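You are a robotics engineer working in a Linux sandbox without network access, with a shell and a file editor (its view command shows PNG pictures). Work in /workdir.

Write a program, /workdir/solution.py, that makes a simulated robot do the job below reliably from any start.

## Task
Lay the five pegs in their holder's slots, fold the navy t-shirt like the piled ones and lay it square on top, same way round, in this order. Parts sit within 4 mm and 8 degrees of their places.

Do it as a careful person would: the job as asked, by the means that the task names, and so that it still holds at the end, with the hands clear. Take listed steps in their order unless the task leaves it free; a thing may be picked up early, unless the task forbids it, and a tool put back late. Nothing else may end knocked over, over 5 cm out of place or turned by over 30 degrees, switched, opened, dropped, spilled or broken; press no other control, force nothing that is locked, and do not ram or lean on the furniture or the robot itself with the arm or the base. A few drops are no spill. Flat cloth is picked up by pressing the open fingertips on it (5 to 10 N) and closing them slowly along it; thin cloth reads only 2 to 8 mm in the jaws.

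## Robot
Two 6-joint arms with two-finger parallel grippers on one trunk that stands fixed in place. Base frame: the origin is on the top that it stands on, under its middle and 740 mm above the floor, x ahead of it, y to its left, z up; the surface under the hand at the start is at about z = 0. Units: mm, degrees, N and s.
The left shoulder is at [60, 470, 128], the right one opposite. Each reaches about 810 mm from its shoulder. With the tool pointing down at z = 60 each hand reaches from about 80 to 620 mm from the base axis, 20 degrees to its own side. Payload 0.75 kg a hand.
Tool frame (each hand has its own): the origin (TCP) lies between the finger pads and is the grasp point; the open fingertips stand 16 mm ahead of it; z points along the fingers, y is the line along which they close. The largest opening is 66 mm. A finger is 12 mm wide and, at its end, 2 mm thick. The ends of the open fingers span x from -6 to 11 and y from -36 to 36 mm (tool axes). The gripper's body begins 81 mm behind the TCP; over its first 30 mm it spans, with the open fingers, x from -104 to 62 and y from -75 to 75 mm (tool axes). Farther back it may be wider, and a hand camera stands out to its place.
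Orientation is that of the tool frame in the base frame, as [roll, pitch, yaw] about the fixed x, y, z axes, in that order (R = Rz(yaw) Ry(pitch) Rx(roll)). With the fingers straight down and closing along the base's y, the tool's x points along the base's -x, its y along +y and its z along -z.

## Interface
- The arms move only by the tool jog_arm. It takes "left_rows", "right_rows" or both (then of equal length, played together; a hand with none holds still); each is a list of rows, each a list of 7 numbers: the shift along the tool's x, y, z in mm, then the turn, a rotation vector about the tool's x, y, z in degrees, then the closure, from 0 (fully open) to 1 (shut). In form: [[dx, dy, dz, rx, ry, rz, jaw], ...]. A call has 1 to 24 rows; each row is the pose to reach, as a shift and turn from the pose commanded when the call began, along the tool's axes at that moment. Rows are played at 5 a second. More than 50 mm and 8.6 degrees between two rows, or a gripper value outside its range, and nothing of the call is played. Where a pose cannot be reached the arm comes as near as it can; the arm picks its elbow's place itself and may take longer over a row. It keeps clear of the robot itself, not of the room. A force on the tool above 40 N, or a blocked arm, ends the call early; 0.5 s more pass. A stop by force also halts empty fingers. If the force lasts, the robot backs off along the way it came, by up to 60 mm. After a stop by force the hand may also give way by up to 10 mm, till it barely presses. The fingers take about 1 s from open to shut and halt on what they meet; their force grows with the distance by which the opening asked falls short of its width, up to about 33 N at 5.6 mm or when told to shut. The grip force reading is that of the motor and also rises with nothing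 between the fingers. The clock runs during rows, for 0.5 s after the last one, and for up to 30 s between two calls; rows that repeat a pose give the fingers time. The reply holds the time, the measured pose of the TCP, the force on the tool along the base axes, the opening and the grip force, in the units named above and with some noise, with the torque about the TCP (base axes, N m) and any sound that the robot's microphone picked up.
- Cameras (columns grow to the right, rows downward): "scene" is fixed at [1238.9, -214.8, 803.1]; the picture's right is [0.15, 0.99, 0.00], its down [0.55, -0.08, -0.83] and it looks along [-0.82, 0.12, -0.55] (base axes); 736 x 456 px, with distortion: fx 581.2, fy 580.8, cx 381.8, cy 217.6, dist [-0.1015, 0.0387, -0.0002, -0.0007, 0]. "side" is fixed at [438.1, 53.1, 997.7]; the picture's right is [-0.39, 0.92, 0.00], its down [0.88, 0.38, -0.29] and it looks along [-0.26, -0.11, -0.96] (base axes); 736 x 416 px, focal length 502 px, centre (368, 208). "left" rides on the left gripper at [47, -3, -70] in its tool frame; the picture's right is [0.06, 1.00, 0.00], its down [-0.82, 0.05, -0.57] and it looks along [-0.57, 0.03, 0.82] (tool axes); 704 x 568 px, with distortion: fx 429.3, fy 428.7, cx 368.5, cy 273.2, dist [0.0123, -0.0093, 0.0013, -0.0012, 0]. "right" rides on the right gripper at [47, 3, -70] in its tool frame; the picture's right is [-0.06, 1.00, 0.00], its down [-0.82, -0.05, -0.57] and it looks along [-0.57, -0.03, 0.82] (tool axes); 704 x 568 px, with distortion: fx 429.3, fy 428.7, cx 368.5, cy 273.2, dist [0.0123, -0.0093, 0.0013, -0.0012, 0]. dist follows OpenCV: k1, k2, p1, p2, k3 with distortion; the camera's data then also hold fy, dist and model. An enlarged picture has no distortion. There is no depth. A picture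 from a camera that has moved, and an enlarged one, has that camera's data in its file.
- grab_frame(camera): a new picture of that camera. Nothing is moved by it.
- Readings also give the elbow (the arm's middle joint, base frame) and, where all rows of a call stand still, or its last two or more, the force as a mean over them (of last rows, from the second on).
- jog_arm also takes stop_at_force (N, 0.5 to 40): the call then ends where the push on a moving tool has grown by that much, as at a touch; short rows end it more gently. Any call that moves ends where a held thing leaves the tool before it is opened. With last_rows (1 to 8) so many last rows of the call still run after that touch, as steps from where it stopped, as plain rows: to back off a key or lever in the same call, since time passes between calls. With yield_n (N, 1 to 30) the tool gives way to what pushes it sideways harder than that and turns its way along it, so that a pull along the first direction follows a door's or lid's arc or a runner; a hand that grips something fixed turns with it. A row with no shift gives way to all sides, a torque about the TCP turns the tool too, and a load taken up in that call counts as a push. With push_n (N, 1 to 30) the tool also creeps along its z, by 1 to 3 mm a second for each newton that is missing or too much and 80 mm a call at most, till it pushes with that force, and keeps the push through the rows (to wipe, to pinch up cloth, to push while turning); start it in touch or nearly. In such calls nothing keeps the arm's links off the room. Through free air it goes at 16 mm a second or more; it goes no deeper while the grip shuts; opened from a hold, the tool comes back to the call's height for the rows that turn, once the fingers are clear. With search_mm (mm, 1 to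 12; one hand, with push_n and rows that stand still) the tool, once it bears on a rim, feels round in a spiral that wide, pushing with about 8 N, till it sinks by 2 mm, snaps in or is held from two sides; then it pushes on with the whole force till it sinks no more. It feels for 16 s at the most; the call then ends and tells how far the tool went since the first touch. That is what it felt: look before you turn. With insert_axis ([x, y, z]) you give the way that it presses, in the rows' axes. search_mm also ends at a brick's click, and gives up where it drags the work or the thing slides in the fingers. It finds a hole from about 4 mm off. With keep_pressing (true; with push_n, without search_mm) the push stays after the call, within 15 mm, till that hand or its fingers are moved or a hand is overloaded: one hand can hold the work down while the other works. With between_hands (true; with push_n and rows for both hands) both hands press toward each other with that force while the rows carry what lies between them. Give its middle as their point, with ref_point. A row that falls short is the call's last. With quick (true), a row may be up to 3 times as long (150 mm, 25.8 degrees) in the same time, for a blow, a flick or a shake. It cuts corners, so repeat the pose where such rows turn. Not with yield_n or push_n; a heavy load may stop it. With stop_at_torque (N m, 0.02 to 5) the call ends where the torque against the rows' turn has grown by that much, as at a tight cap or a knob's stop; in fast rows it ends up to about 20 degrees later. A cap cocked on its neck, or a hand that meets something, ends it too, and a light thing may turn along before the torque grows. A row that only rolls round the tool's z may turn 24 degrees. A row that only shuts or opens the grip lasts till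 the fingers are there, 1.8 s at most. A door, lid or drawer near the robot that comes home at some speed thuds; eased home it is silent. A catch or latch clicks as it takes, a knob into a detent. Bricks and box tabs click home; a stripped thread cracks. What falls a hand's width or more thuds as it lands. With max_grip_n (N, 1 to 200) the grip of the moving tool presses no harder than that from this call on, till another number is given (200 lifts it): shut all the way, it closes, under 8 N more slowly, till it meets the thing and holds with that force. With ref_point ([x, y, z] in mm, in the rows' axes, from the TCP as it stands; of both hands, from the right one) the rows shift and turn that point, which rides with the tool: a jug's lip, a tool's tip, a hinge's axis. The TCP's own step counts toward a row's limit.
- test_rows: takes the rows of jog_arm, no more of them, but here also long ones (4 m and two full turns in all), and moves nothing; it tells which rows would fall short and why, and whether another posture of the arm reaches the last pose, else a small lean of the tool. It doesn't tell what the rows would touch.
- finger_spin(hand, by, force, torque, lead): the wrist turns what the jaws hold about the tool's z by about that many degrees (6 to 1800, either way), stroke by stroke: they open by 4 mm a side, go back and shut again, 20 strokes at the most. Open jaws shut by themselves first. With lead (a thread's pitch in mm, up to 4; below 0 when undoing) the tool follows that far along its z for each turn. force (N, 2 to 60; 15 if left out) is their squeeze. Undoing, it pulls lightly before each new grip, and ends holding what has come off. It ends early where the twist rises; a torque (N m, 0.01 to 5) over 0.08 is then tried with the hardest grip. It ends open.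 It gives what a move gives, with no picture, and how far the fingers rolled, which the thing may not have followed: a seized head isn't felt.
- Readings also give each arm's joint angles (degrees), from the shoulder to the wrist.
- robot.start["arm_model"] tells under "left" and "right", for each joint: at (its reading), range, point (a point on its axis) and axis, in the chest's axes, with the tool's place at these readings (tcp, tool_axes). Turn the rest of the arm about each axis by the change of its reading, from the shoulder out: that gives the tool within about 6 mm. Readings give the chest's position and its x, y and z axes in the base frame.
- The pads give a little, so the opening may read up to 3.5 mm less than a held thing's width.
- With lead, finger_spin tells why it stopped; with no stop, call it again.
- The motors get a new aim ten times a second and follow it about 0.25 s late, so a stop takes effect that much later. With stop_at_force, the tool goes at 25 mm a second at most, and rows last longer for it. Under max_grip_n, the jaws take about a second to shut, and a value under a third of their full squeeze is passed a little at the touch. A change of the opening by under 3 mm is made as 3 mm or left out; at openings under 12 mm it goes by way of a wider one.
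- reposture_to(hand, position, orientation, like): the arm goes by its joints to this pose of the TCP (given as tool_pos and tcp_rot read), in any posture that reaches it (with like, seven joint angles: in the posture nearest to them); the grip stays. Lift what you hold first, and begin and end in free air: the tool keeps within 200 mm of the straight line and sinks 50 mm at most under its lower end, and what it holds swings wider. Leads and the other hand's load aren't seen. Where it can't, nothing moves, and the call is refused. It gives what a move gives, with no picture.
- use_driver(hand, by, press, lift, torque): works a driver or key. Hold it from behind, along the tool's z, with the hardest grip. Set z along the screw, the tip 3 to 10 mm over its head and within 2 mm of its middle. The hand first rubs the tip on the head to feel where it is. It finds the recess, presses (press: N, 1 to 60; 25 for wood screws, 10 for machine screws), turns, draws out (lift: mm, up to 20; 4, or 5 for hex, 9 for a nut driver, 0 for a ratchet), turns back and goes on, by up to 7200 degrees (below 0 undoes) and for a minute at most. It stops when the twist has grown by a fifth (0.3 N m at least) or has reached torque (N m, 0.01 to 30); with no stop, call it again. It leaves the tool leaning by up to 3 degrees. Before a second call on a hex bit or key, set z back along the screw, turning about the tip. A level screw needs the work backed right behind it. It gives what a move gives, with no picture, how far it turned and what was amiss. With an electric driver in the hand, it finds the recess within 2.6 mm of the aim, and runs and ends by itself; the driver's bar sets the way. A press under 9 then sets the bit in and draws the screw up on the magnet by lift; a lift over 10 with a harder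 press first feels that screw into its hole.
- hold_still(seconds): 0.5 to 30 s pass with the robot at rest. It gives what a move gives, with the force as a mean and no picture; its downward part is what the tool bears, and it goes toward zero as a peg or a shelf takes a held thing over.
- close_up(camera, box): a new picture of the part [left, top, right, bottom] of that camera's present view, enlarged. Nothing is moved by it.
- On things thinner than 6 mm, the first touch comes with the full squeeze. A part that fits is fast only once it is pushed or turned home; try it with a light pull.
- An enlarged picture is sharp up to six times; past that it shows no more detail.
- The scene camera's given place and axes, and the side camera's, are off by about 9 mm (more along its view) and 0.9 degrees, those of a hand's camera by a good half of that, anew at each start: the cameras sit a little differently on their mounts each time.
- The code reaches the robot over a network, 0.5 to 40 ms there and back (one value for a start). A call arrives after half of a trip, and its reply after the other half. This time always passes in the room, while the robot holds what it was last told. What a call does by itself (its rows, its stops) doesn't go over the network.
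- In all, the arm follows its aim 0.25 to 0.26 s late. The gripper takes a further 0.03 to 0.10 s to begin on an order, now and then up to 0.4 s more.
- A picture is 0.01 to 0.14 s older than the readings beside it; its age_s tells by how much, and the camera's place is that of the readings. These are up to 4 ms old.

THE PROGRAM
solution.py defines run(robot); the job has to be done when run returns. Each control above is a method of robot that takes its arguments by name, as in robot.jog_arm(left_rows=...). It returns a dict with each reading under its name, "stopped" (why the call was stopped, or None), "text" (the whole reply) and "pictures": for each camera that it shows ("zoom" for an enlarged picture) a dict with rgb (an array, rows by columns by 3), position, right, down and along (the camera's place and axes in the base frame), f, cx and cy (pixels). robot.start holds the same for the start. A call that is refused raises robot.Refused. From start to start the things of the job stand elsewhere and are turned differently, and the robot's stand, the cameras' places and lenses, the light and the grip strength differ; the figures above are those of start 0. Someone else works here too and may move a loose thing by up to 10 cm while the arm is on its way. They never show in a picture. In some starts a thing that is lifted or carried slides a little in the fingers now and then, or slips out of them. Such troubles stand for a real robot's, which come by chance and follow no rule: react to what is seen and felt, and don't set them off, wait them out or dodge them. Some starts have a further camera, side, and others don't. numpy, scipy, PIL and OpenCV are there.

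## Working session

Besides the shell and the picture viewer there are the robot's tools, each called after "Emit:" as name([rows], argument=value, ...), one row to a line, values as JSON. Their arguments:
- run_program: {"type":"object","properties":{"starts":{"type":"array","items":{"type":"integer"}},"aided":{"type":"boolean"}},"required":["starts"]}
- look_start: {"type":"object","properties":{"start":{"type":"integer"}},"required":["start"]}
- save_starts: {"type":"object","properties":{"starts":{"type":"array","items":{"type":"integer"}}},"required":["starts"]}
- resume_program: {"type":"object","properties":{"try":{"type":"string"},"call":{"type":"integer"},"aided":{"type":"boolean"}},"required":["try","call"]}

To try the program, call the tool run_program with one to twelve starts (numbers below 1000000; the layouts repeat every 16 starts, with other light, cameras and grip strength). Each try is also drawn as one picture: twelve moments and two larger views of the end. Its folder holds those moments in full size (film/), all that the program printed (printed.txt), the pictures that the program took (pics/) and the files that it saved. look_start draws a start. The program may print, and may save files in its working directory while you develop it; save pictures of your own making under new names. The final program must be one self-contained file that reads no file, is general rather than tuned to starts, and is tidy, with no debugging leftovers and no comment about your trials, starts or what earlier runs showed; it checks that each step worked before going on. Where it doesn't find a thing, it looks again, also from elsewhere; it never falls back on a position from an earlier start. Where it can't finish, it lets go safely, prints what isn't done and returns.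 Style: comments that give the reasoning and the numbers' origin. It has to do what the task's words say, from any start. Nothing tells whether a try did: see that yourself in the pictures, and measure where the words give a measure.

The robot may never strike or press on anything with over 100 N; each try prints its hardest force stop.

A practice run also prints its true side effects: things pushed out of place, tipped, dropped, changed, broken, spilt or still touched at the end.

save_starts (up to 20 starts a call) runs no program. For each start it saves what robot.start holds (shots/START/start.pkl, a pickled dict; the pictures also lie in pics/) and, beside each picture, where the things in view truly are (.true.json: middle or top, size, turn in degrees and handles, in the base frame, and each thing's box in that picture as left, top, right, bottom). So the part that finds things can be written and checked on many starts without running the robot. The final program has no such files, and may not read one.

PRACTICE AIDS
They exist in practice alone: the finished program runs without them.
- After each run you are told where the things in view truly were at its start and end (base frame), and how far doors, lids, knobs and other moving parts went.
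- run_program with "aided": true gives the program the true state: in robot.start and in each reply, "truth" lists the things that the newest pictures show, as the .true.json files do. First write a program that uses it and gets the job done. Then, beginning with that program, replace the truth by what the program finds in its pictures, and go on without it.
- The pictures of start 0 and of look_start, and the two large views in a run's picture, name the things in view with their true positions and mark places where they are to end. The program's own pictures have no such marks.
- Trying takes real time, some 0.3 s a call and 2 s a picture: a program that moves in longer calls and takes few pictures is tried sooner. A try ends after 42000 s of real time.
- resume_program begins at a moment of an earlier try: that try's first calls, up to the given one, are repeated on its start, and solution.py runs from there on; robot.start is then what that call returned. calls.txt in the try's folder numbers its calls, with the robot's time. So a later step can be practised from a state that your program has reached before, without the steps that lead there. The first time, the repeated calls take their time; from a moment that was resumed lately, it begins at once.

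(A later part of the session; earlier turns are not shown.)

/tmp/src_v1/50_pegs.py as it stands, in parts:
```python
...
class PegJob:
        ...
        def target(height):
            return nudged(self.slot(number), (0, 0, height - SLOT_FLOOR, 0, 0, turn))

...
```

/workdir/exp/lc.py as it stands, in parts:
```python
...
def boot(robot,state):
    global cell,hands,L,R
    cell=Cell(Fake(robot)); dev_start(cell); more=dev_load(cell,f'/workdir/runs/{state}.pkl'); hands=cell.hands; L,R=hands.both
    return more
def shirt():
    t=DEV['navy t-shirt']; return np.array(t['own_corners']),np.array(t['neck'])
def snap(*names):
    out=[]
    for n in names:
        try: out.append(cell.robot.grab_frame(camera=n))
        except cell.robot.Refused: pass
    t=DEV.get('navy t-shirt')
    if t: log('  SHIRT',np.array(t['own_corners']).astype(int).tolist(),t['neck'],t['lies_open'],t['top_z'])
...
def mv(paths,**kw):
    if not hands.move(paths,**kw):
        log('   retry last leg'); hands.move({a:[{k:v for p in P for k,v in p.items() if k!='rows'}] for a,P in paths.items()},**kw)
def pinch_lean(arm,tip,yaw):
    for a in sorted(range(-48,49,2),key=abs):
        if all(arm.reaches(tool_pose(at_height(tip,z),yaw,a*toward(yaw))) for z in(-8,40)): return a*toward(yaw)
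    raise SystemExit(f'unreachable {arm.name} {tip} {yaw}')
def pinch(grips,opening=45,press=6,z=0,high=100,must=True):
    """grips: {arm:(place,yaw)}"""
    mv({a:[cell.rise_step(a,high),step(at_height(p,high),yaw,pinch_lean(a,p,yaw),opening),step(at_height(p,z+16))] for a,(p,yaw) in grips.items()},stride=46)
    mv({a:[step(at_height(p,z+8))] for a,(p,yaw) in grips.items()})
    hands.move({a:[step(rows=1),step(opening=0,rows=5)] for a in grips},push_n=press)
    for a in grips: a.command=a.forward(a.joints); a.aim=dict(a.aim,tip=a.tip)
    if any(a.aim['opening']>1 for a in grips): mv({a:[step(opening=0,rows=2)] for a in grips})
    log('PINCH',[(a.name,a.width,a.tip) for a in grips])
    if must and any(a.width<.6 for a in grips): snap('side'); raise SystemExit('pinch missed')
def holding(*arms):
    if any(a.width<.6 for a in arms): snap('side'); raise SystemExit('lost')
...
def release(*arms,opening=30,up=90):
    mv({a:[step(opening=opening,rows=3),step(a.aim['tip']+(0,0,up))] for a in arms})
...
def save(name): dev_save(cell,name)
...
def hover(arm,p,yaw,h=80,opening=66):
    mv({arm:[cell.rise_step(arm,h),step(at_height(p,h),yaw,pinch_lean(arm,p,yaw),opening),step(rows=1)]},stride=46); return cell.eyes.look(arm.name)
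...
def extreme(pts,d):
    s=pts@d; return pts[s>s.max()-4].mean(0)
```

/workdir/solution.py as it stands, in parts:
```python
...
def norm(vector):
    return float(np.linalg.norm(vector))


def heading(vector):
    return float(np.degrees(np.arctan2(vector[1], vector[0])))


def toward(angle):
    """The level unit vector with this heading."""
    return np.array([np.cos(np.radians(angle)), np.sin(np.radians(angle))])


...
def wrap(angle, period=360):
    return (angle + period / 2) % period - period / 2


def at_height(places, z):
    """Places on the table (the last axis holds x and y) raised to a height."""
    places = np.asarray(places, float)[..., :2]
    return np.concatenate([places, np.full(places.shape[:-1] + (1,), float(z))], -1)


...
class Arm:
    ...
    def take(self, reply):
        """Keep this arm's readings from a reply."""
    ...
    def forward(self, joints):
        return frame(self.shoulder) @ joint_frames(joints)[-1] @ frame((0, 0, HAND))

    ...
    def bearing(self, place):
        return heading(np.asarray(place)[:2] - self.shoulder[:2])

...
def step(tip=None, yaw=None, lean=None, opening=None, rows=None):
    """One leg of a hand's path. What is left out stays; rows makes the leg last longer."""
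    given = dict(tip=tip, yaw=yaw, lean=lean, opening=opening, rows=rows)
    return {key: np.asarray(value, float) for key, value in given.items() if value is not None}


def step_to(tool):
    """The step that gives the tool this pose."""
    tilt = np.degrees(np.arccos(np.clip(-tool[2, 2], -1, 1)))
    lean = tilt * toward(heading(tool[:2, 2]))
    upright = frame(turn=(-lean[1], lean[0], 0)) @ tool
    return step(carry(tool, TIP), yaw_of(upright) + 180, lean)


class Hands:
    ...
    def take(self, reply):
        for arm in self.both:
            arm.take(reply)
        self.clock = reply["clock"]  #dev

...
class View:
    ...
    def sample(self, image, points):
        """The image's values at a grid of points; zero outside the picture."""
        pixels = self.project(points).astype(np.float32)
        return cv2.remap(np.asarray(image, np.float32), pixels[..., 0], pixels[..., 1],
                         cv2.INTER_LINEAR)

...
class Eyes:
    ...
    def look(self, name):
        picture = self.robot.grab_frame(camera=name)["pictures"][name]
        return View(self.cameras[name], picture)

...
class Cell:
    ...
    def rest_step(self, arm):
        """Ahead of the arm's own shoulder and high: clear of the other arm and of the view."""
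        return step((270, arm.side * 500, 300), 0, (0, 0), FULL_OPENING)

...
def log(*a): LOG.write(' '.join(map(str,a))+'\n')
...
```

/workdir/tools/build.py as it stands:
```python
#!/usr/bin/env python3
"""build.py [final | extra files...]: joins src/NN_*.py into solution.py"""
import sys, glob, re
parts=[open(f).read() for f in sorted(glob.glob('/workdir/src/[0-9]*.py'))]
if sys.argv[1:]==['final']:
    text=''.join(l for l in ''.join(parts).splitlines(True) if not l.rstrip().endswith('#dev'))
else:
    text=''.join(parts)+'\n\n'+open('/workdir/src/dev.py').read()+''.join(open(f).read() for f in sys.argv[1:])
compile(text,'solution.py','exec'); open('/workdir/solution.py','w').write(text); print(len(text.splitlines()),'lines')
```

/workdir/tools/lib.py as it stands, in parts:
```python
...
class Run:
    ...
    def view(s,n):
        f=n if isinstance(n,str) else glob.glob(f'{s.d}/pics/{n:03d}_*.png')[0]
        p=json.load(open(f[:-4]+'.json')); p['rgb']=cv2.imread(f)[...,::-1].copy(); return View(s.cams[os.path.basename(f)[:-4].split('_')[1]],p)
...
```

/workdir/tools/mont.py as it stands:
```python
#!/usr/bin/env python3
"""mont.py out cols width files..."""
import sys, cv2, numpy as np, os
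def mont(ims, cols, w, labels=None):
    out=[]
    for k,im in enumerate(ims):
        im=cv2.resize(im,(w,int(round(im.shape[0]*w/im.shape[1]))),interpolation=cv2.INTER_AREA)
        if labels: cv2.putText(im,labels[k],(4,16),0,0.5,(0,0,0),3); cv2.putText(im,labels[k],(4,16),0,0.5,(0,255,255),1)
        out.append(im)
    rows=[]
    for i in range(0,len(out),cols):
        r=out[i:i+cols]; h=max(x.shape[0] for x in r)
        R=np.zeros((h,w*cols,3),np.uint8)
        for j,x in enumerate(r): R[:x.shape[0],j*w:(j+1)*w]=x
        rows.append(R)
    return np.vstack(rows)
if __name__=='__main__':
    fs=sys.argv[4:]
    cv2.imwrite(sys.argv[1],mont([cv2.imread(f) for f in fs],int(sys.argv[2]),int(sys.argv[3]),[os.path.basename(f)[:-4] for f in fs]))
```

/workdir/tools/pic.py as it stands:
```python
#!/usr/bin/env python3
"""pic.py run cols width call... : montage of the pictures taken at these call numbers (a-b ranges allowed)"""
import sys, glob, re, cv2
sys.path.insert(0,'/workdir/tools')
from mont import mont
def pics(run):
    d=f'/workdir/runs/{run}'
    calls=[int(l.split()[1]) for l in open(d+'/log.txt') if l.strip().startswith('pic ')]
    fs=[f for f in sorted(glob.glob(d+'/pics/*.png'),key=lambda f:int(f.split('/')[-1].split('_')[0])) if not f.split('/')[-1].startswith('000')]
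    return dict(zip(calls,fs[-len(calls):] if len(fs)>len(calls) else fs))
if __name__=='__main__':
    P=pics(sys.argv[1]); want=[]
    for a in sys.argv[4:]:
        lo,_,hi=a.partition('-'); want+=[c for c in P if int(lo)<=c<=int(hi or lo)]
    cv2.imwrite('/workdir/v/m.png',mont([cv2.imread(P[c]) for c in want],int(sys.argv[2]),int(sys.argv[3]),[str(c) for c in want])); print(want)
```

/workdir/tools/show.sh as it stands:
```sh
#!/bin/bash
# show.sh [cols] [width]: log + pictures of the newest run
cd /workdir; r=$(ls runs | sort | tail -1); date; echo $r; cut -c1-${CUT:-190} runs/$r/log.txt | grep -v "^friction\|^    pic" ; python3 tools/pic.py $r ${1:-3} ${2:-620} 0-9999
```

View /workdir/v/m.png

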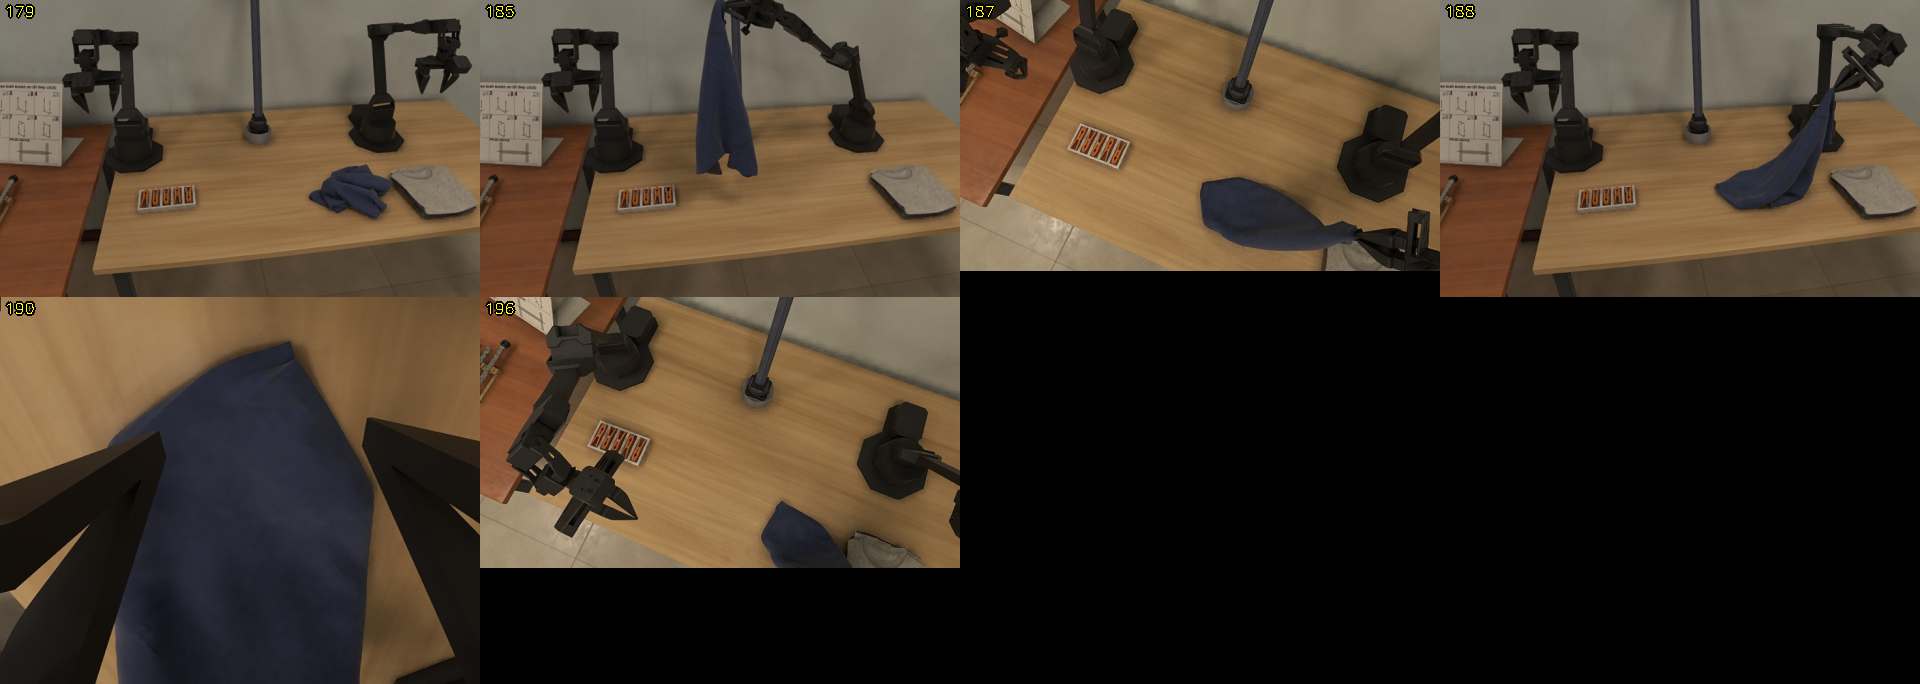

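```bash
cd /workdir && cat >> exp/lc.py <<'EOF'
def local_mask(view,c,z=4,r=90):
    g=np.stack(np.meshgrid(*[np.arange(-r,r+1.)]*2,indexing='ij'),-1)+np.array(c[:2]); p=at_height(g,z)
    m=view.sample(view.navy,p)>.5; known=view.sample(~view.camera.fingers,p)>.99
    return g,m,known
def grip_near(view,target,yaw,opening=46,margin=6,spread=0):
    """nearest grip to target with both fingertips on the cloth"""
    g,m,known=local_mask(view,target); depth=cv2.distanceTransform((m|~known).astype('u1'),cv2.DIST_L2,5); best=(1e9,)
    for dy in range(-spread,spread+1,5):
        ok=m.copy()
        for s in(-1,1):
            for a in(-5,5):
                o=s*(opening/2+1)*toward(yaw+dy+90)+a*toward(yaw+dy)
                ok&=cv2.warpAffine(depth,np.float32([[1,0,-o[1]],[0,1,-o[0]]]),depth.shape)>margin
        cost=np.where(ok,np.linalg.norm(g-target[:2],axis=-1)+.05*abs(dy),1e9); k=np.unravel_index(cost.argmin(),cost.shape)
        if cost[k]<best[0]: best=(cost[k],g[k],yaw+dy)
    log('GRIP',best); return best[1],best[2]
def corner(arm,H,d,yaw=None,spread=20,**kw):
    """hover over the rough corner H (pointing along d), find it again, plan a grip"""
    H=np.array(H[:2],float); yaw=heading(-d) if yaw is None else yaw
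    v=hover(arm,H-20*d,yaw); g,m,known=local_mask(v,H); P=g[m&(np.linalg.norm(g-H,axis=-1)<50)]; H=extreme(P,d); log('CORNER',H)
    return grip_near(v,H,yaw,spread=spread,**kw)
EOF
cat > exp/e7.py <<'EOF'
def main(robot):
    boot(robot,'018_start0/s1')
    pinch({R:corner(R,(312,8),np.array((-.2,-1.)))},opening=46,high=60)
    mv({L:[step((400,360,380)),step((480,400,380),-90,(0,-40))],R:[step((380,-50,200)),step((480,-80,380),90,(0,40))]},stride=46)
    holding(L,R); snap('scene')
    mv({L:[step((170,330,50),lean=(0,-30))],R:[step((170,-150,50),lean=(0,30))]})
    release(L); snap('scene','side'); save('s2')
    C,neck=shirt(); S=C[2]; d=toward(heading(S-neck)+20)
    pinch({L:corner(L,S,d,heading(d))},opening=46,high=60)
    mv({L:[step((350,150,250),-90,(0,0)),step((260,235,560),-90,(0,-30)),step(rows=3)],R:[step((230,-120,200)),step((260,-85,490),90,(0,30))]},stride=46)
    holding(L,R); snap('scene','side'); save('s3')
    mv({L:[step((120,235,560)),step((150,235,500)),step((500,235,110)),step((560,235,25),lean=(0,-10))],R:[step((130,-85,490)),step((150,-85,430)),step((480,-85,40)),step((485,-85,25),lean=(0,10))]})
    release(L,R); mv({a:[cell.rest_step(a)] for a in(L,R)},stride=48)
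    snap('scene','side'); save('s4')
EOF
python3 tools/build.py exp/lc.py exp/e7.py && python3 -m py_compile solution.py
```

```text
1504 lines
```

Emit:
resume_program(try="018_start0", call=187, aided=true)

```text
start 0: the program ran to its end; ended at 318 s after 6 calls; force stops 0; side effects: ft tee is still touched; picture: runs/019_start0/film.png
truly, at the start (base frame, mm): peg holder middle [325.0, -342.0, 8.0], turned -177.0 degrees; line peg middle [430.0, 59.0, 8.0], turned 112.0 degrees; line peg middle [368.0, -62.0, 8.0], turned 111.0 degrees; line peg middle [438.0, -167.0, 8.0], turned -122.0 degrees; line peg middle [212.0, 54.0, 8.0], turned -133.0 degrees; line peg middle [240.0, -16.0, 8.0], turned 10.0 degrees; navy t-shirt middle [371.0, 252.0, 26.0], its own corners (two of the hem, then the upper outer ends) [[427.0, 272.0, 6.0], [398.0, 227.0, 2.0], [363.0, 286.0, 1.0], [363.0, 106.0, 7.0]], the middle of its top edge [329.0, 216.0, 2.0], 20% lying open
truly, at the end (base frame, mm): peg holder middle [322.0, -343.0, 8.0], turned -178.0 degrees; line peg middle [319.0, -274.0, 14.0], turned 1.0 degrees; line peg middle [322.0, -377.0, 14.0], turned 2.0 degrees; line peg middle [324.0, -408.0, 14.0], turned 179.0 degrees; line peg middle [322.0, -309.0, 14.0], turned -178.0 degrees; line peg middle [321.0, -344.0, 14.0], turned 2.0 degrees; navy t-shirt middle [351.0, 230.0, 103.0], its own corners (two of the hem, then the upper outer ends) [[340.0, 241.0, 13.0], [318.0, 19.0, 1.0], [402.0, 155.0, 1.0], [323.0, 344.0, 335.0]], the middle of its top edge [312.0, 348.0, 110.0], 26% lying open; piled t-shirt middle [412.0, 508.0, 31.0], turned 94.0 degrees; piled t-shirt middle [399.0, 513.0, 10.0], turned 91.0 degrees
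ABORT pinch missed
```

```bash
cd /workdir && tools/show.sh 3 620
```

```text
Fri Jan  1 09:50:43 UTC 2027
019_start0
    t=308.2 w=153 #188 n=15 r tip=[317.   29.2  83.7] miss=[1.  1.2 3.7] F=[-4.2 -8.  -1.6] w=66.1
CORNER [303.4   3.6]
GRIP (np.float64(28.336228448267445), array([322.4,  23.6]), 93.69006752597979)
    t=310.0 w=165 #190 n=6 r tip=[320.5  24.7  17.2] miss=[-2.   1.1  1.2] F=[0.6 1.3 1.3] w=45.5
    t=310.9 w=169 #191 n=1 r tip=[320.7  24.5   7.9] miss=[-1.7  0.9 -0.1] F=[0.6 0.7 1.1] w=45.5
    t=318.4 w=224 #192 n=6 r tip=[322.   30.5   2.4] miss=[-0.5  6.9 -5.6] F=[-1.2 -3.3  7. ] w=0.0
PINCH [('right', 0.0, array([322. ,  30.5,   2.4]))]
  SHIRT [[340, 241, 13], [318, 19, 1], [402, 155, 1], [323, 344, 335]] [312.0, 348.0, 110.0] 0.26 359.0
PRINT ABORT pinch missed
[189, 193]
```

View /workdir/v/m.png

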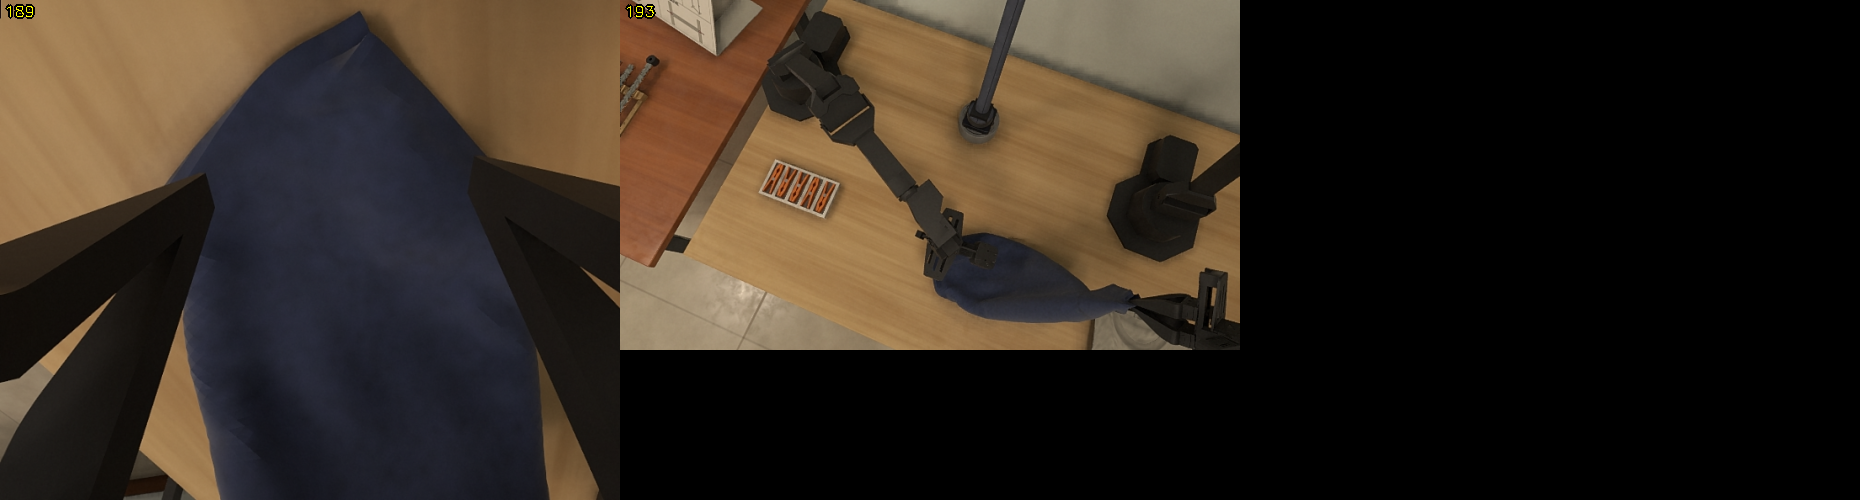

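```bash
cd /workdir && cat > exp/e8.py <<'EOF'
def main(robot):
    boot(robot,'018_start0/s1')
    for p,op in(((322,24),46),((335,48),60)):
        yaw=93
        mv({R:[step(at_height(p,60),yaw,pinch_lean(R,p,yaw),op),step(at_height(p,16))]},stride=46)
        mv({R:[step(at_height(p,8))]}); cell.eyes.look('right')
        for w in [op]+list(np.linspace(op,0,5)[1:]):
            r=cell.robot.jog_arm(right_rows=[[0,0,0,0,0,0,1-w/66]],push_n=6,keep_pressing=True); hands.take(r); log(r['clock'],R.tip,R.force,R.width,r['right_finger_force'],[l for l in r['text'].split('\n') if not l.startswith(('clock','left_','right_','chest'))]); cell.eyes.look('right')
        R.command=R.forward(R.joints); R.aim=dict(R.aim,tip=R.tip,opening=0.)
        mv({R:[step(R.tip+(0,0,25))]}); cell.eyes.look('right'); log('W',R.width)
        mv({R:[step(R.aim['tip']+(0,0,-15)),step(opening=40,rows=3),step(R.aim['tip']+(0,0,30))]})
EOF
python3 tools/build.py exp/lc.py exp/e8.py && python3 -m py_compile solution.py
```

```text
1501 lines
```

Emit:
resume_program(try="018_start0", call=187, aided=true)

```text
start 0: the program ran to its end; ended at 335 s after 32 calls; force stops 0; side effects: ft tee is still touched; picture: runs/020_start0/film.png
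truly, at the start (base frame, mm): peg holder middle [325.0, -342.0, 8.0], turned -177.0 degrees; line peg middle [430.0, 59.0, 8.0], turned 112.0 degrees; line peg middle [368.0, -62.0, 8.0], turned 111.0 degrees; line peg middle [438.0, -167.0, 8.0], turned -122.0 degrees; line peg middle [212.0, 54.0, 8.0], turned -133.0 degrees; line peg middle [240.0, -16.0, 8.0], turned 10.0 degrees; navy t-shirt middle [371.0, 252.0, 26.0], its own corners (two of the hem, then the upper outer ends) [[427.0, 272.0, 6.0], [398.0, 227.0, 2.0], [363.0, 286.0, 1.0], [363.0, 106.0, 7.0]], the middle of its top edge [329.0, 216.0, 2.0], 20% lying open
truly, at the end (base frame, mm): peg holder middle [322.0, -343.0, 8.0], turned -178.0 degrees; line peg middle [319.0, -274.0, 14.0], turned 1.0 degrees; line peg middle [322.0, -377.0, 14.0], turned 2.0 degrees; line peg middle [324.0, -408.0, 14.0], turned 179.0 degrees; line peg middle [322.0, -309.0, 14.0], turned -178.0 degrees; line peg middle [321.0, -344.0, 14.0], turned 2.0 degrees; navy t-shirt middle [351.0, 230.0, 103.0], its own corners (two of the hem, then the upper outer ends) [[340.0, 241.0, 13.0], [314.0, 22.0, 7.0], [402.0, 155.0, 1.0], [322.0, 344.0, 335.0]], the middle of its top edge [312.0, 348.0, 110.0], 24% lying open; piled t-shirt middle [412.0, 508.0, 31.0], turned 94.0 degrees; piled t-shirt middle [399.0, 513.0, 10.0], turned 91.0 degrees
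```

```bash
cd /workdir && CUT=420 tools/show.sh 4 480; python3 - <<'EOF'
import cv2,sys
sys.path.insert(0,'/workdir/tools')
from pic import pics
from mont import mont
P=pics('020_start0'); cv2.imwrite('/workdir/v/m.png',mont([(255*(cv2.imread(f)[80:420,130:600]/255.)**.55).astype('u1') for f in P.values()],4,470,[str(k) for k in P]))
EOF
```

```text
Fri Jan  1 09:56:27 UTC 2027
020_start0
    t=308.4 w=22 #188 n=16 r tip=[320.6  24.8  14.7] miss=[-1.4  0.8 -1.3] F=[0.3 0.2 1.1] w=45.1
    t=309.2 w=27 #189 n=1 r tip=[320.3  24.1   5.9] miss=[-1.7  0.1 -2.1] F=[2.3 4.  0.5] w=45.1
309.9 [320.5  24.1   4.7] [1.6 2.4 1. ] 45.1 0.0 ["right joints allow a turn about the tool's z of: [200.0, -140.0]"]
311.7 [320.8  26.4   2.4] [-1.  -2.7  7.1] 34.6 0.1 ["right joints allow a turn about the tool's z of: [200.0, -140.0]"]
312.9 [320.5  26.7   2.3] [-1.4 -1.2  8.4] 22.0 1.3 ["right joints allow a turn about the tool's z of: [200.0, -140.0]"]
314.6 [322.4  27.    2.4] [1.3 1.5 6. ] 11.2 0.2 ["right joints allow a turn about the tool's z of: [200.0, -140.0]"]
320.2 [321.8  26.5   2.2] [-2.5 -3.3  7.5] 3.1 9.5 ["right joints allow a turn about the tool's z of: [200.0, -140.0]"]
    t=321.1 w=119 #201 n=1 r tip=[322.6  27.9  26.1] miss=[ 0.8  1.4 -1.1] F=[-1.1 -0.8 -1.7] w=3.1
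W 3.1
    t=323.3 w=132 #203 n=6 r tip=[321.   25.6  51.3] miss=[-0.8 -0.9 -5.8] F=[ 0.1  1.  -1.8] w=39.9
    t=324.5 w=138 #204 n=3 r tip=[330.7  50.1  15.6] miss=[-4.3  2.1 -0.4] F=[0.1 0.3 1.5] w=59.8
    t=325.2 w=142 #205 n=1 r tip=[331.3  51.3   9. ] miss=[-3.7  3.3  1. ] F=[-2.3 -3.9  0.7] w=59.8
326.0 [332.1  51.2   6.9] [-2.6 -4.3  0.5] 59.8 0.1 ["right joints allow a turn about the tool's z of: [200.0, -140.0]"]
327.7 [334.   54.1   3.6] [-1.3 -3.5  6.7] 44.8 0.4 ["right joints allow a turn about the tool's z of: [200.0, -140.0]"]
329.1 [335.6  55.2   3.7] [-0.3  0.   9.2] 30.1 0.6 ["right joints allow a turn about the tool's z of: [200.0, -140.0]"]
330.3 [332.9  54.6   3.7] [-2.4 -3.7  6.8] 13.6 1.6 ["right joints allow a turn about the tool's z of: [200.0, -140.0]"]
331.9 [333.6  55.4   3.5] [-0.6  2.1  9.9] 3.1 33.1 ["right joints allow a turn about the tool's z of: [200.0, -140.0]"]
    t=332.7 w=201 #217 n=1 r tip=[334.1  55.5  32.9] miss=[0.5 0.1 4.4] F=[-4.4 -7.5 -0.6] w=3.1
W 3.1
    t=334.9 w=216 #219 n=6 r tip=[333.   54.   54.2] miss=[-0.6 -1.4 -4.3] F=[5.5 9.2 0.4] w=39.9
[190, 192, 194, 196, 198, 200, 202, 206, 208, 210, 212, 214, 216, 218]
```

View /workdir/v/m.png

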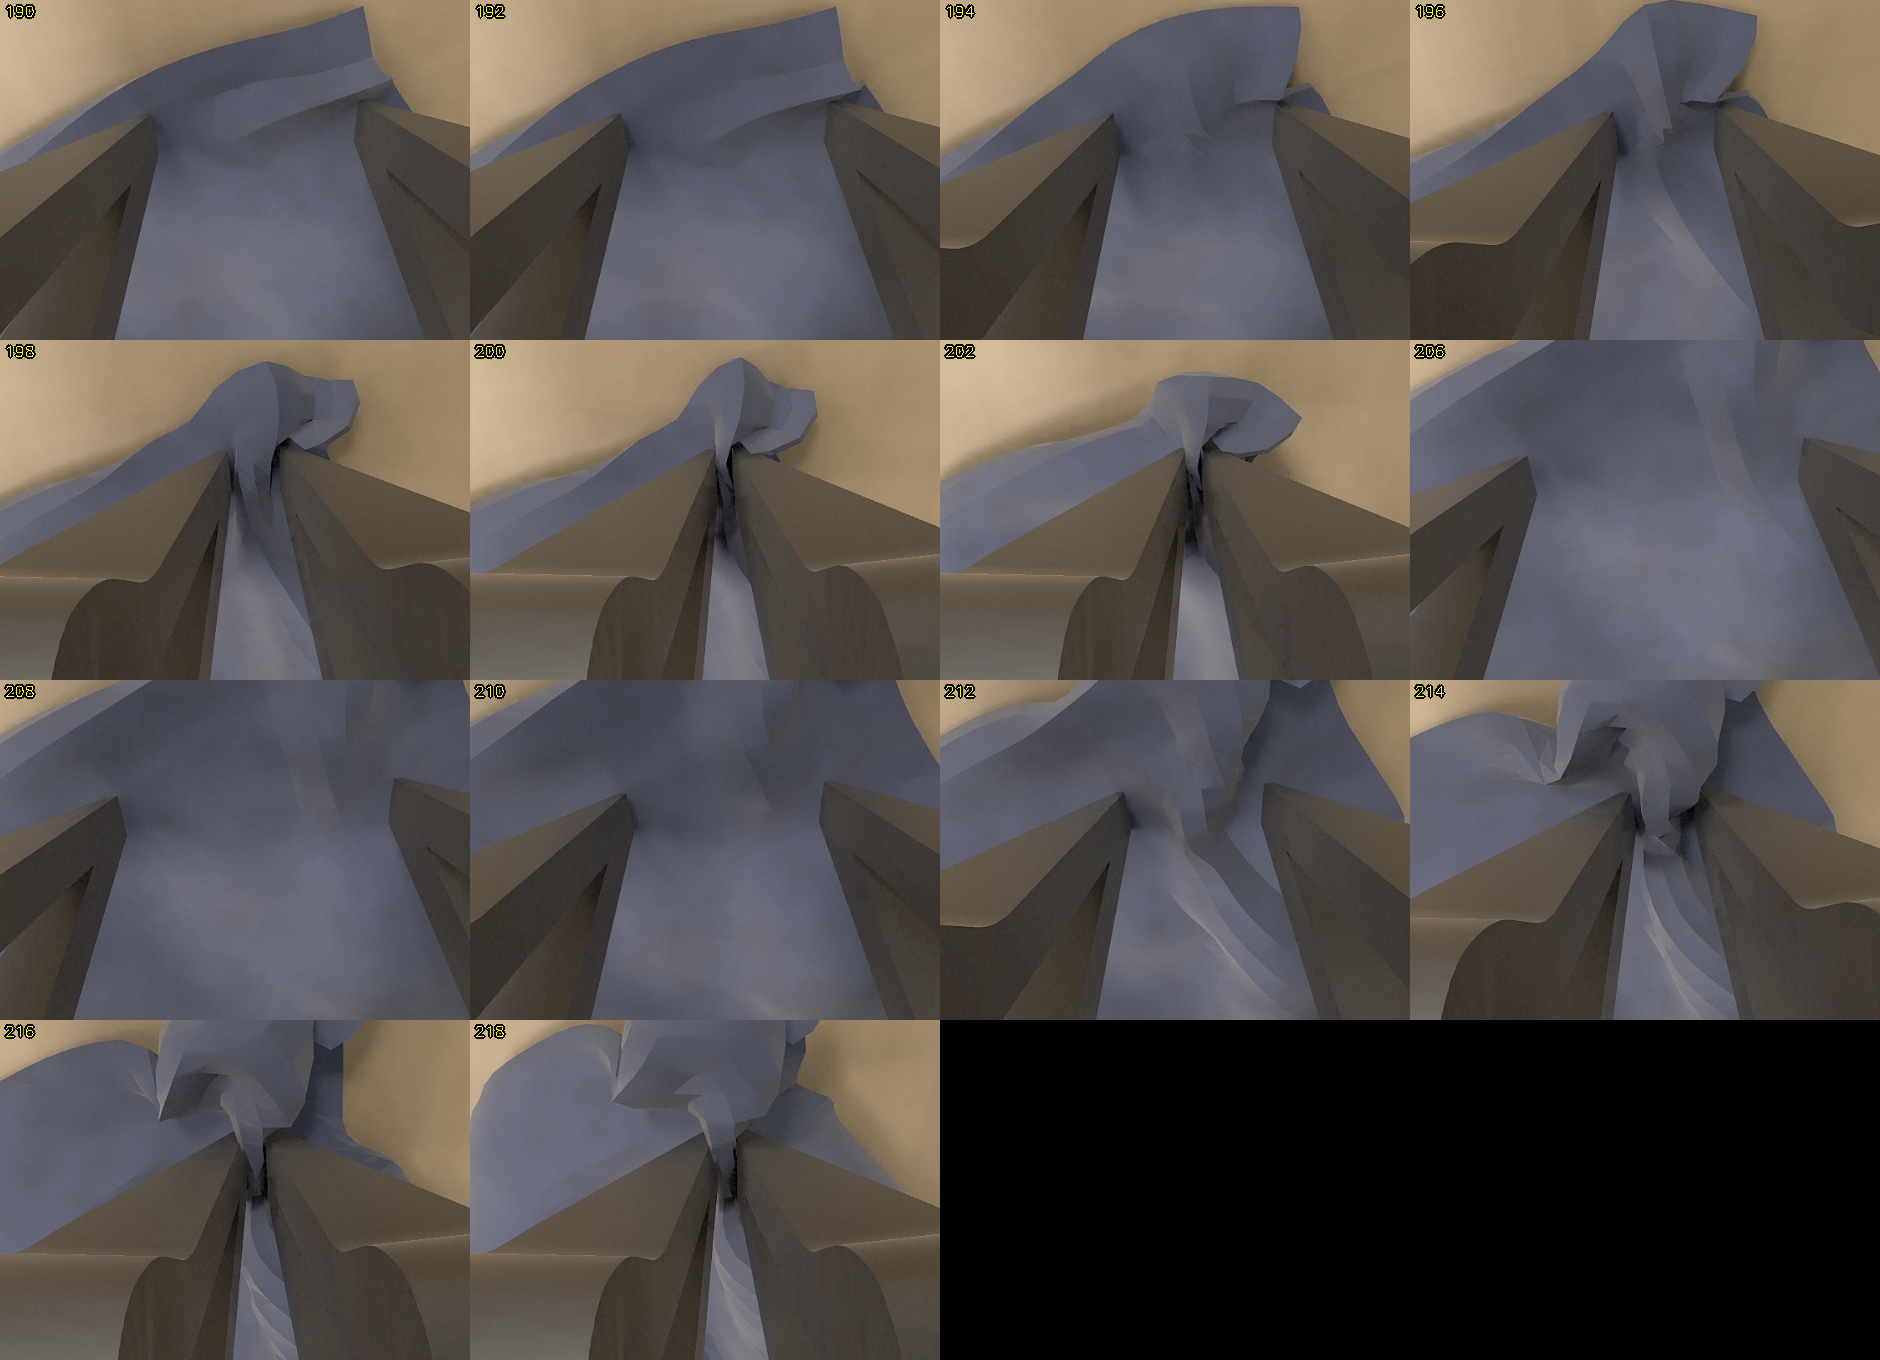

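```bash
cd /workdir && python3 - <<'EOF'
s=open('exp/lc.py').read()
s=s.replace("[step(rows=1),step(opening=0,rows=5)]","[step(rows=2),step(opening=17,rows=3),step(opening=0)]")
open('exp/lc.py','w').write(s)
EOF
python3 tools/build.py exp/lc.py exp/e7.py && python3 -m py_compile solution.py
```

```text
1504 lines
```

Emit:
resume_program(try="018_start0", call=187, aided=true)

```text
start 0: the program ran to its end; ended at 348 s after 25 calls; force stops 0; side effects: none; picture: runs/021_start0/film.png
truly, at the start (base frame, mm): peg holder middle [325.0, -342.0, 8.0], turned -177.0 degrees; line peg middle [430.0, 59.0, 8.0], turned 112.0 degrees; line peg middle [368.0, -62.0, 8.0], turned 111.0 degrees; line peg middle [438.0, -167.0, 8.0], turned -122.0 degrees; line peg middle [212.0, 54.0, 8.0], turned -133.0 degrees; line peg middle [240.0, -16.0, 8.0], turned 10.0 degrees; navy t-shirt middle [371.0, 252.0, 26.0], its own corners (two of the hem, then the upper outer ends) [[427.0, 272.0, 6.0], [398.0, 227.0, 2.0], [363.0, 286.0, 1.0], [363.0, 106.0, 7.0]], the middle of its top edge [329.0, 216.0, 2.0], 20% lying open
truly, at the end (base frame, mm): peg holder middle [322.0, -343.0, 8.0], turned -178.0 degrees; line peg middle [319.0, -274.0, 14.0], turned 1.0 degrees; line peg middle [322.0, -377.0, 14.0], turned 2.0 degrees; line peg middle [324.0, -408.0, 14.0], turned 179.0 degrees; line peg middle [322.0, -309.0, 14.0], turned -178.0 degrees; line peg middle [321.0, -344.0, 14.0], turned 2.0 degrees; navy t-shirt middle [361.0, 137.0, 8.0], its own corners (two of the hem, then the upper outer ends) [[311.0, -72.0, 2.0], [467.0, -91.0, 3.0], [590.0, 238.0, -12.0], [109.0, 204.0, 3.0]], the middle of its top edge [367.0, 314.0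, 2.0], 76% lying open; piled t-shirt middle [412.0, 508.0, 31.0], turned 94.0 degrees; piled t-shirt middle [399.0, 513.0, 10.0], turned 91.0 degrees
```

```bash
cd /workdir && tools/show.sh 3 620
```

```text
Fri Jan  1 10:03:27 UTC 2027
021_start0
    t=308.2 w=22 #188 n=15 r tip=[315.8  29.1  83.1] miss=[-0.2  1.1  3.1] F=[-4.  -7.6 -1.5] w=66.1
CORNER [303.5   3.8]
GRIP (np.float64(27.452941017470888), array([319.5,  25.8]), 83.69006752597979)
    t=309.6 w=31 #190 n=4 r tip=[319.3  27.5  15.4] miss=[-0.2  1.6 -0.6] F=[0.5 1.3 1.3] w=45.8
    t=310.5 w=36 #191 n=1 r tip=[319.5  27.3  11.2] miss=[0.  1.5 3.2] F=[2.1 3.5 0.2] w=45.8
    t=313.2 w=58 #192 n=6 r tip=[321.2  31.8   2.3] miss=[ 1.7  6.  -5.7] F=[-0.6 -1.9  5.8] w=1.8
PINCH [('right', 1.8, array([321.2,  31.8,   2.3]))]
    t=316.8 w=99 #193 n=15 l tip=[481.  398.5 375.7] miss=[ 1.  -1.5 -4.3] F=[-6.8 -2.2 -5.7] w=3.1
    t=316.8 w=99 #193 n=15 r tip=[478.9 -78.9 376.3] miss=[-1.1  1.1 -3.7] F=[4.1 3.1 1.9] w=1.8
  SHIRT [[444, 96, 135], [474, -79, 323], [505, 49, 40], [484, 416, 364]] [512.0, 306.0, 149.0] 0.22 389.0
    t=320.0 w=120 #195 n=13 l tip=[167.3 331.6  51. ] miss=[-2.7  1.6  1. ] F=[1.8 0.2 0.3] w=3.1
    t=320.0 w=120 #195 n=13 r tip=[ 170.3 -146.7   48.2] miss=[ 0.3  3.3 -1.8] F=[0.7 0.6 0.2] w=1.8
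    t=322.2 w=140 #196 n=6 l tip=[170.4 329.7 138.4] miss=[ 0.4 -0.3 -1.6] F=[-0.8 -0.2 -2.6] w=30.1
  SHIRT [[318, 54, 2], [204, -128, 6], [488, 27, 1], [130, 345, 11]] [379.0, 282.0, 2.0] 0.62 59.0
SAVED s2 after call 198
    t=325.2 w=169 #199 n=12 l tip=[472.2  42.2  78.8] miss=[-2.2  0.6 -1.2] F=[-7.1  7.1 -1.4] w=65.8
CORNER [482.   11.1]
GRIP (np.float64(29.568883707497267), array([456. ,  24.1]), -56.85566683709651)
    t=326.9 w=184 #201 n=5 l tip=[451.5  24.4  13. ] miss=[-4.5  0.2 -3. ] F=[ 0.4 -1.3  1.3] w=46.2
    t=327.6 w=192 #202 n=1 l tip=[455.3  25.1   6.6] miss=[-0.7  1.  -1.4] F=[-4.   5.3  0.6] w=46.2
    t=330.4 w=223 #203 n=6 l tip=[458.4  21.6   3.9] miss=[ 2.4 -2.5 -4.1] F=[-1.6  1.7  7. ] w=4.2
PINCH [('left', 4.2, array([458.4,  21.6,   3.9]))]
    t=335.6 w=266 #204 n=23 l tip=[259.4 233.  559.2] miss=[-0.6 -2.  -0.8] F=[ 1.8 -1.2  4.9] w=3.8
    t=335.6 w=266 #204 n=23 r tip=[255.6 -82.5 487.5] miss=[-4.4  2.5 -2.5] F=[1.5 2.7 3.1] w=1.8
  SHIRT [[330, -66, 203], [278, -87, 438], [268, 216, 561], [217, 200, 55]] [328.0, 270.0, 298.0] 0.21 580.0
SAVED s3 after call 206
    t=341.7 w=326 #207 n=24 l tip=[561.2 235.5  24.3] miss=[ 1.2  0.5 -0.7] F=[ 0.4 -0.6  0.1] w=3.8 !! stopped in row 24 (right hand): the held thing left the tool; the commanded pose is no
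    t=341.7 w=326 #207 n=24 r tip=[481.3 -83.3  28.8] miss=[-3.7  1.7  3.8] F=[-2.8 -2.3  0.2] w=0.0 !! stopped in row 24 (right hand): the held thing left the tool; the commanded pose is no
   retry last leg
    t=342.6 w=333 #208 n=1 l tip=[559.6 234.6  28.9] miss=[-0.4 -0.4  3.9] F=[ 4.2 -1.5 -1. ] w=3.8
    t=342.6 w=333 #208 n=1 r tip=[486.  -79.9  32.5] miss=[1.  5.1 7.5] F=[-3.6 -3.  -0.5] w=0.0
    t=344.6 w=345 #209 n=6 l tip=[562.5 232.9 121.5] miss=[ 2.5 -2.1  6.5] F=[-0.3 -0.4 -1.4] w=29.7
    t=344.6 w=345 #209 n=6 r tip=[484.9 -81.1 121.5] miss=[-0.1  3.9  6.5] F=[-4.1 -2.9 -1.4] w=29.7
    t=347.8 w=348 #210 n=13 l tip=[264.9 502.9 302.8] miss=[-5.1  2.9  2.8] F=[ 0.2 -0.2 -2.4] w=66.1
    t=347.8 w=348 #210 n=13 r tip=[ 264.6 -506.1  300.1] miss=[-5.4 -6.1  0.1] F=[ 0.7  1.  -2.2] w=63.7
  SHIRT [[311, -72, 2], [467, -91, 3], [590, 238, -12], [109, 204, 3]] [367.0, 314.0, 2.0] 0.76 37.0
SAVED s4 after call 212
[189, 194, 197, 198, 200, 205, 206, 211, 212]
```

View /workdir/v/m.png

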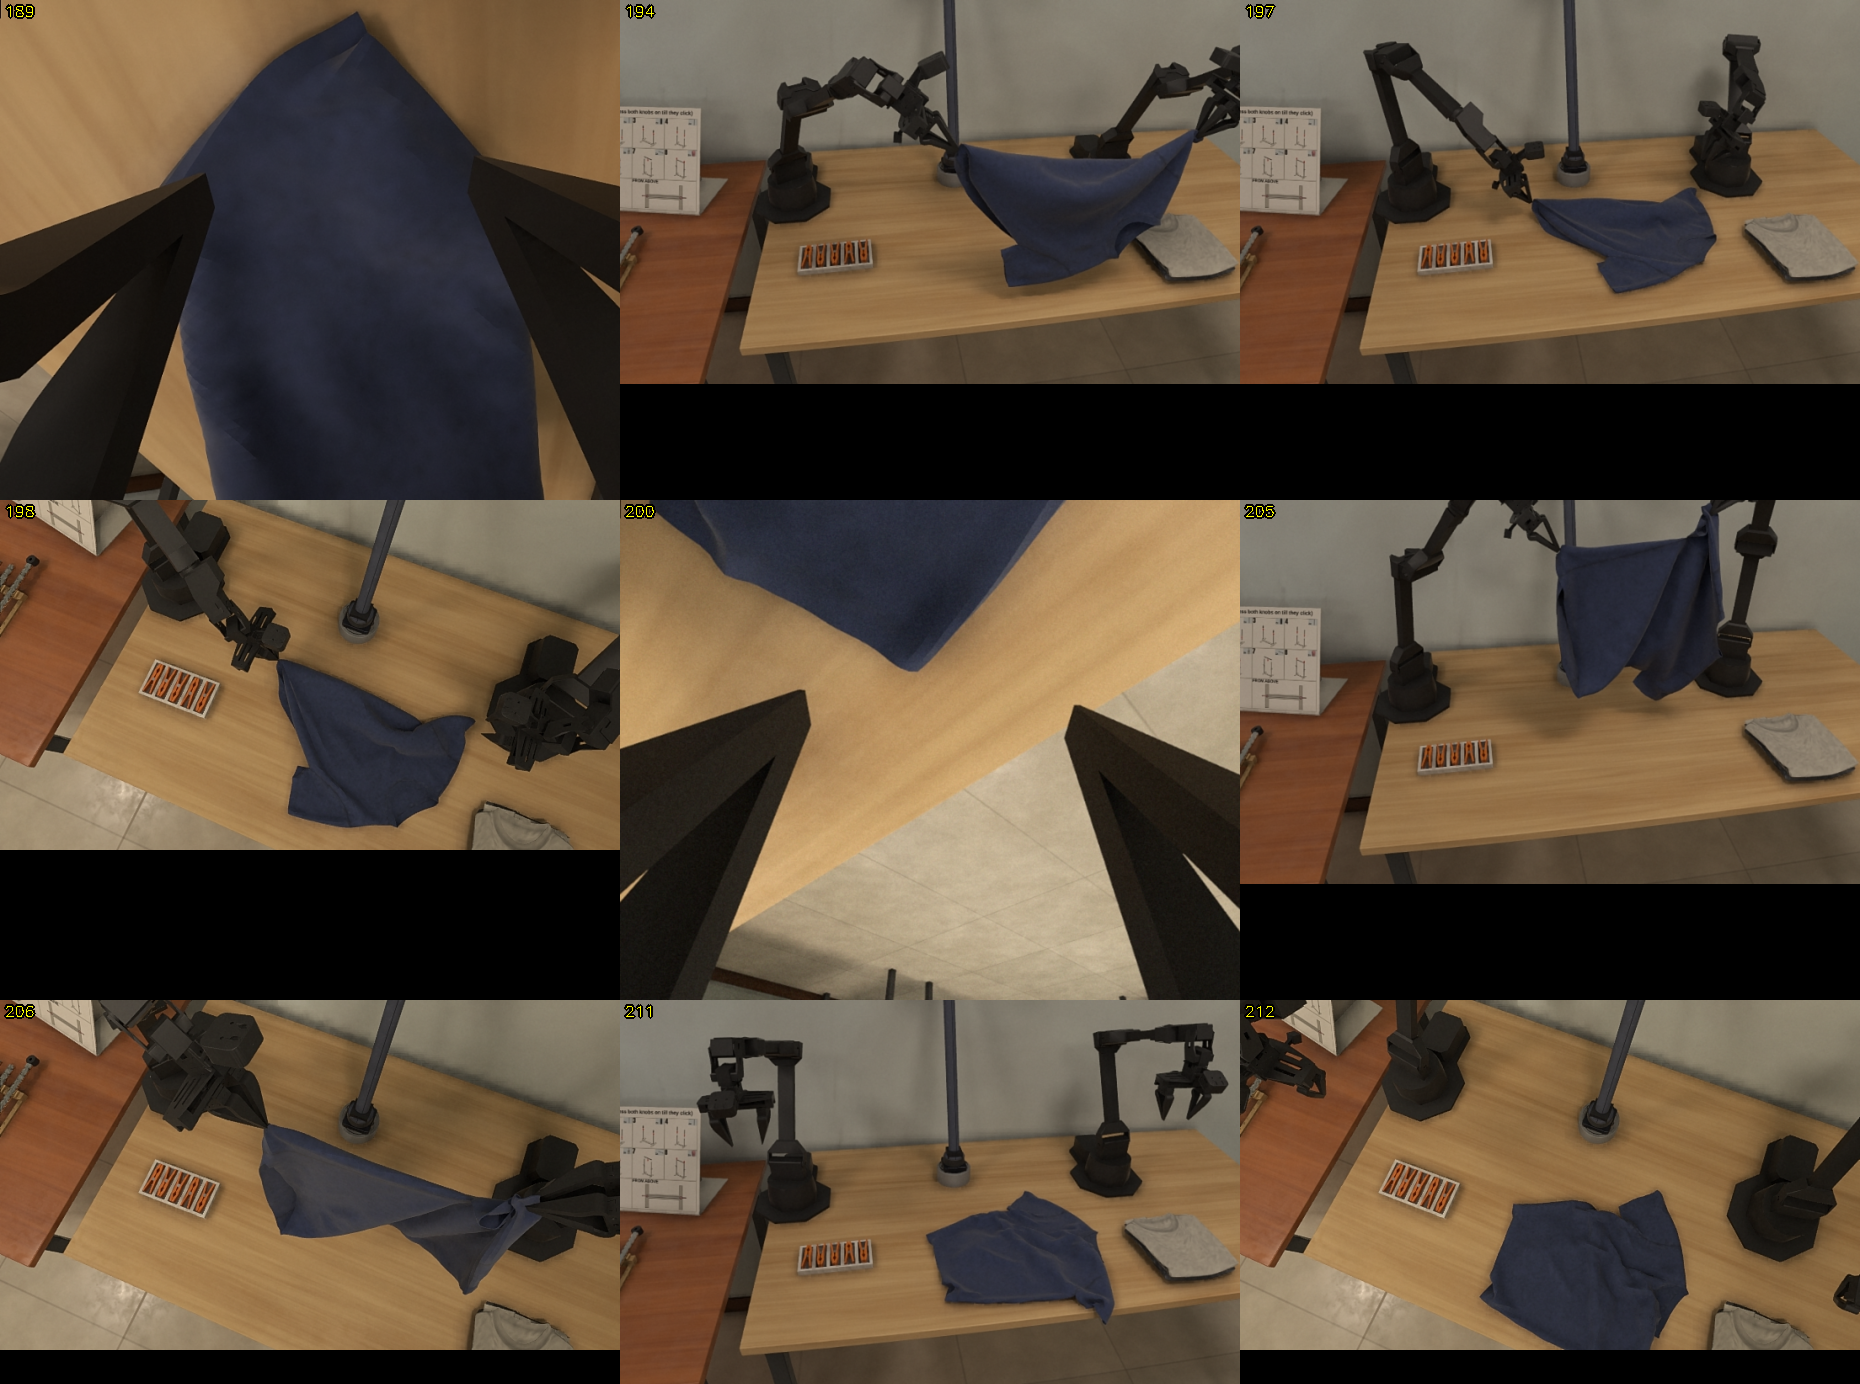

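```bash
cd /workdir
cat >> exp/lc.py <<'EOF'
def sync(calls,**openings):
    DEV['calls']=calls
    for a in hands.both:
        a.command=a.forward(a.joints); a.aim=dict(step_to(a.pose),opening=np.float64(0. if a.width<8 else a.width))
        a.aim['yaw']=a.bearing(a.tip)+wrap(a.aim['yaw']-a.bearing(a.tip))
EOF
cat > exp/e9.py <<'EOF'
def main(robot):
    boot(robot,'021_start0/s2'); sync(195)
    release(R); d=toward(-45)
    pinch({R:corner(R,(482,12),d,heading(-d)-20)},opening=46,high=60)
    mv({L:[step((200,330,200)),step((300,345,420),-90,(0,-30)),step((250,345,400)),step(rows=4)],R:[step((420,-20,150)),step((300,-115,420),90,(0,30)),step((250,-115,400))]},stride=46)
    holding(L,R); snap('scene','side'); save('s1')
    mv({a:[step((190,y,370)),step((240,y,330)),step((560,y,130)),step((560,y,25))] for a,y in((L,345),(R,-115))})
    snap('scene'); save('s2')
    release(L,R); mv({a:[cell.rest_step(a)] for a in(L,R)},stride=48)
    snap('scene','side'); save('s3')
EOF
python3 tools/build.py exp/lc.py exp/e9.py && python3 -m py_compile solution.py
```

```text
1505 lines
```

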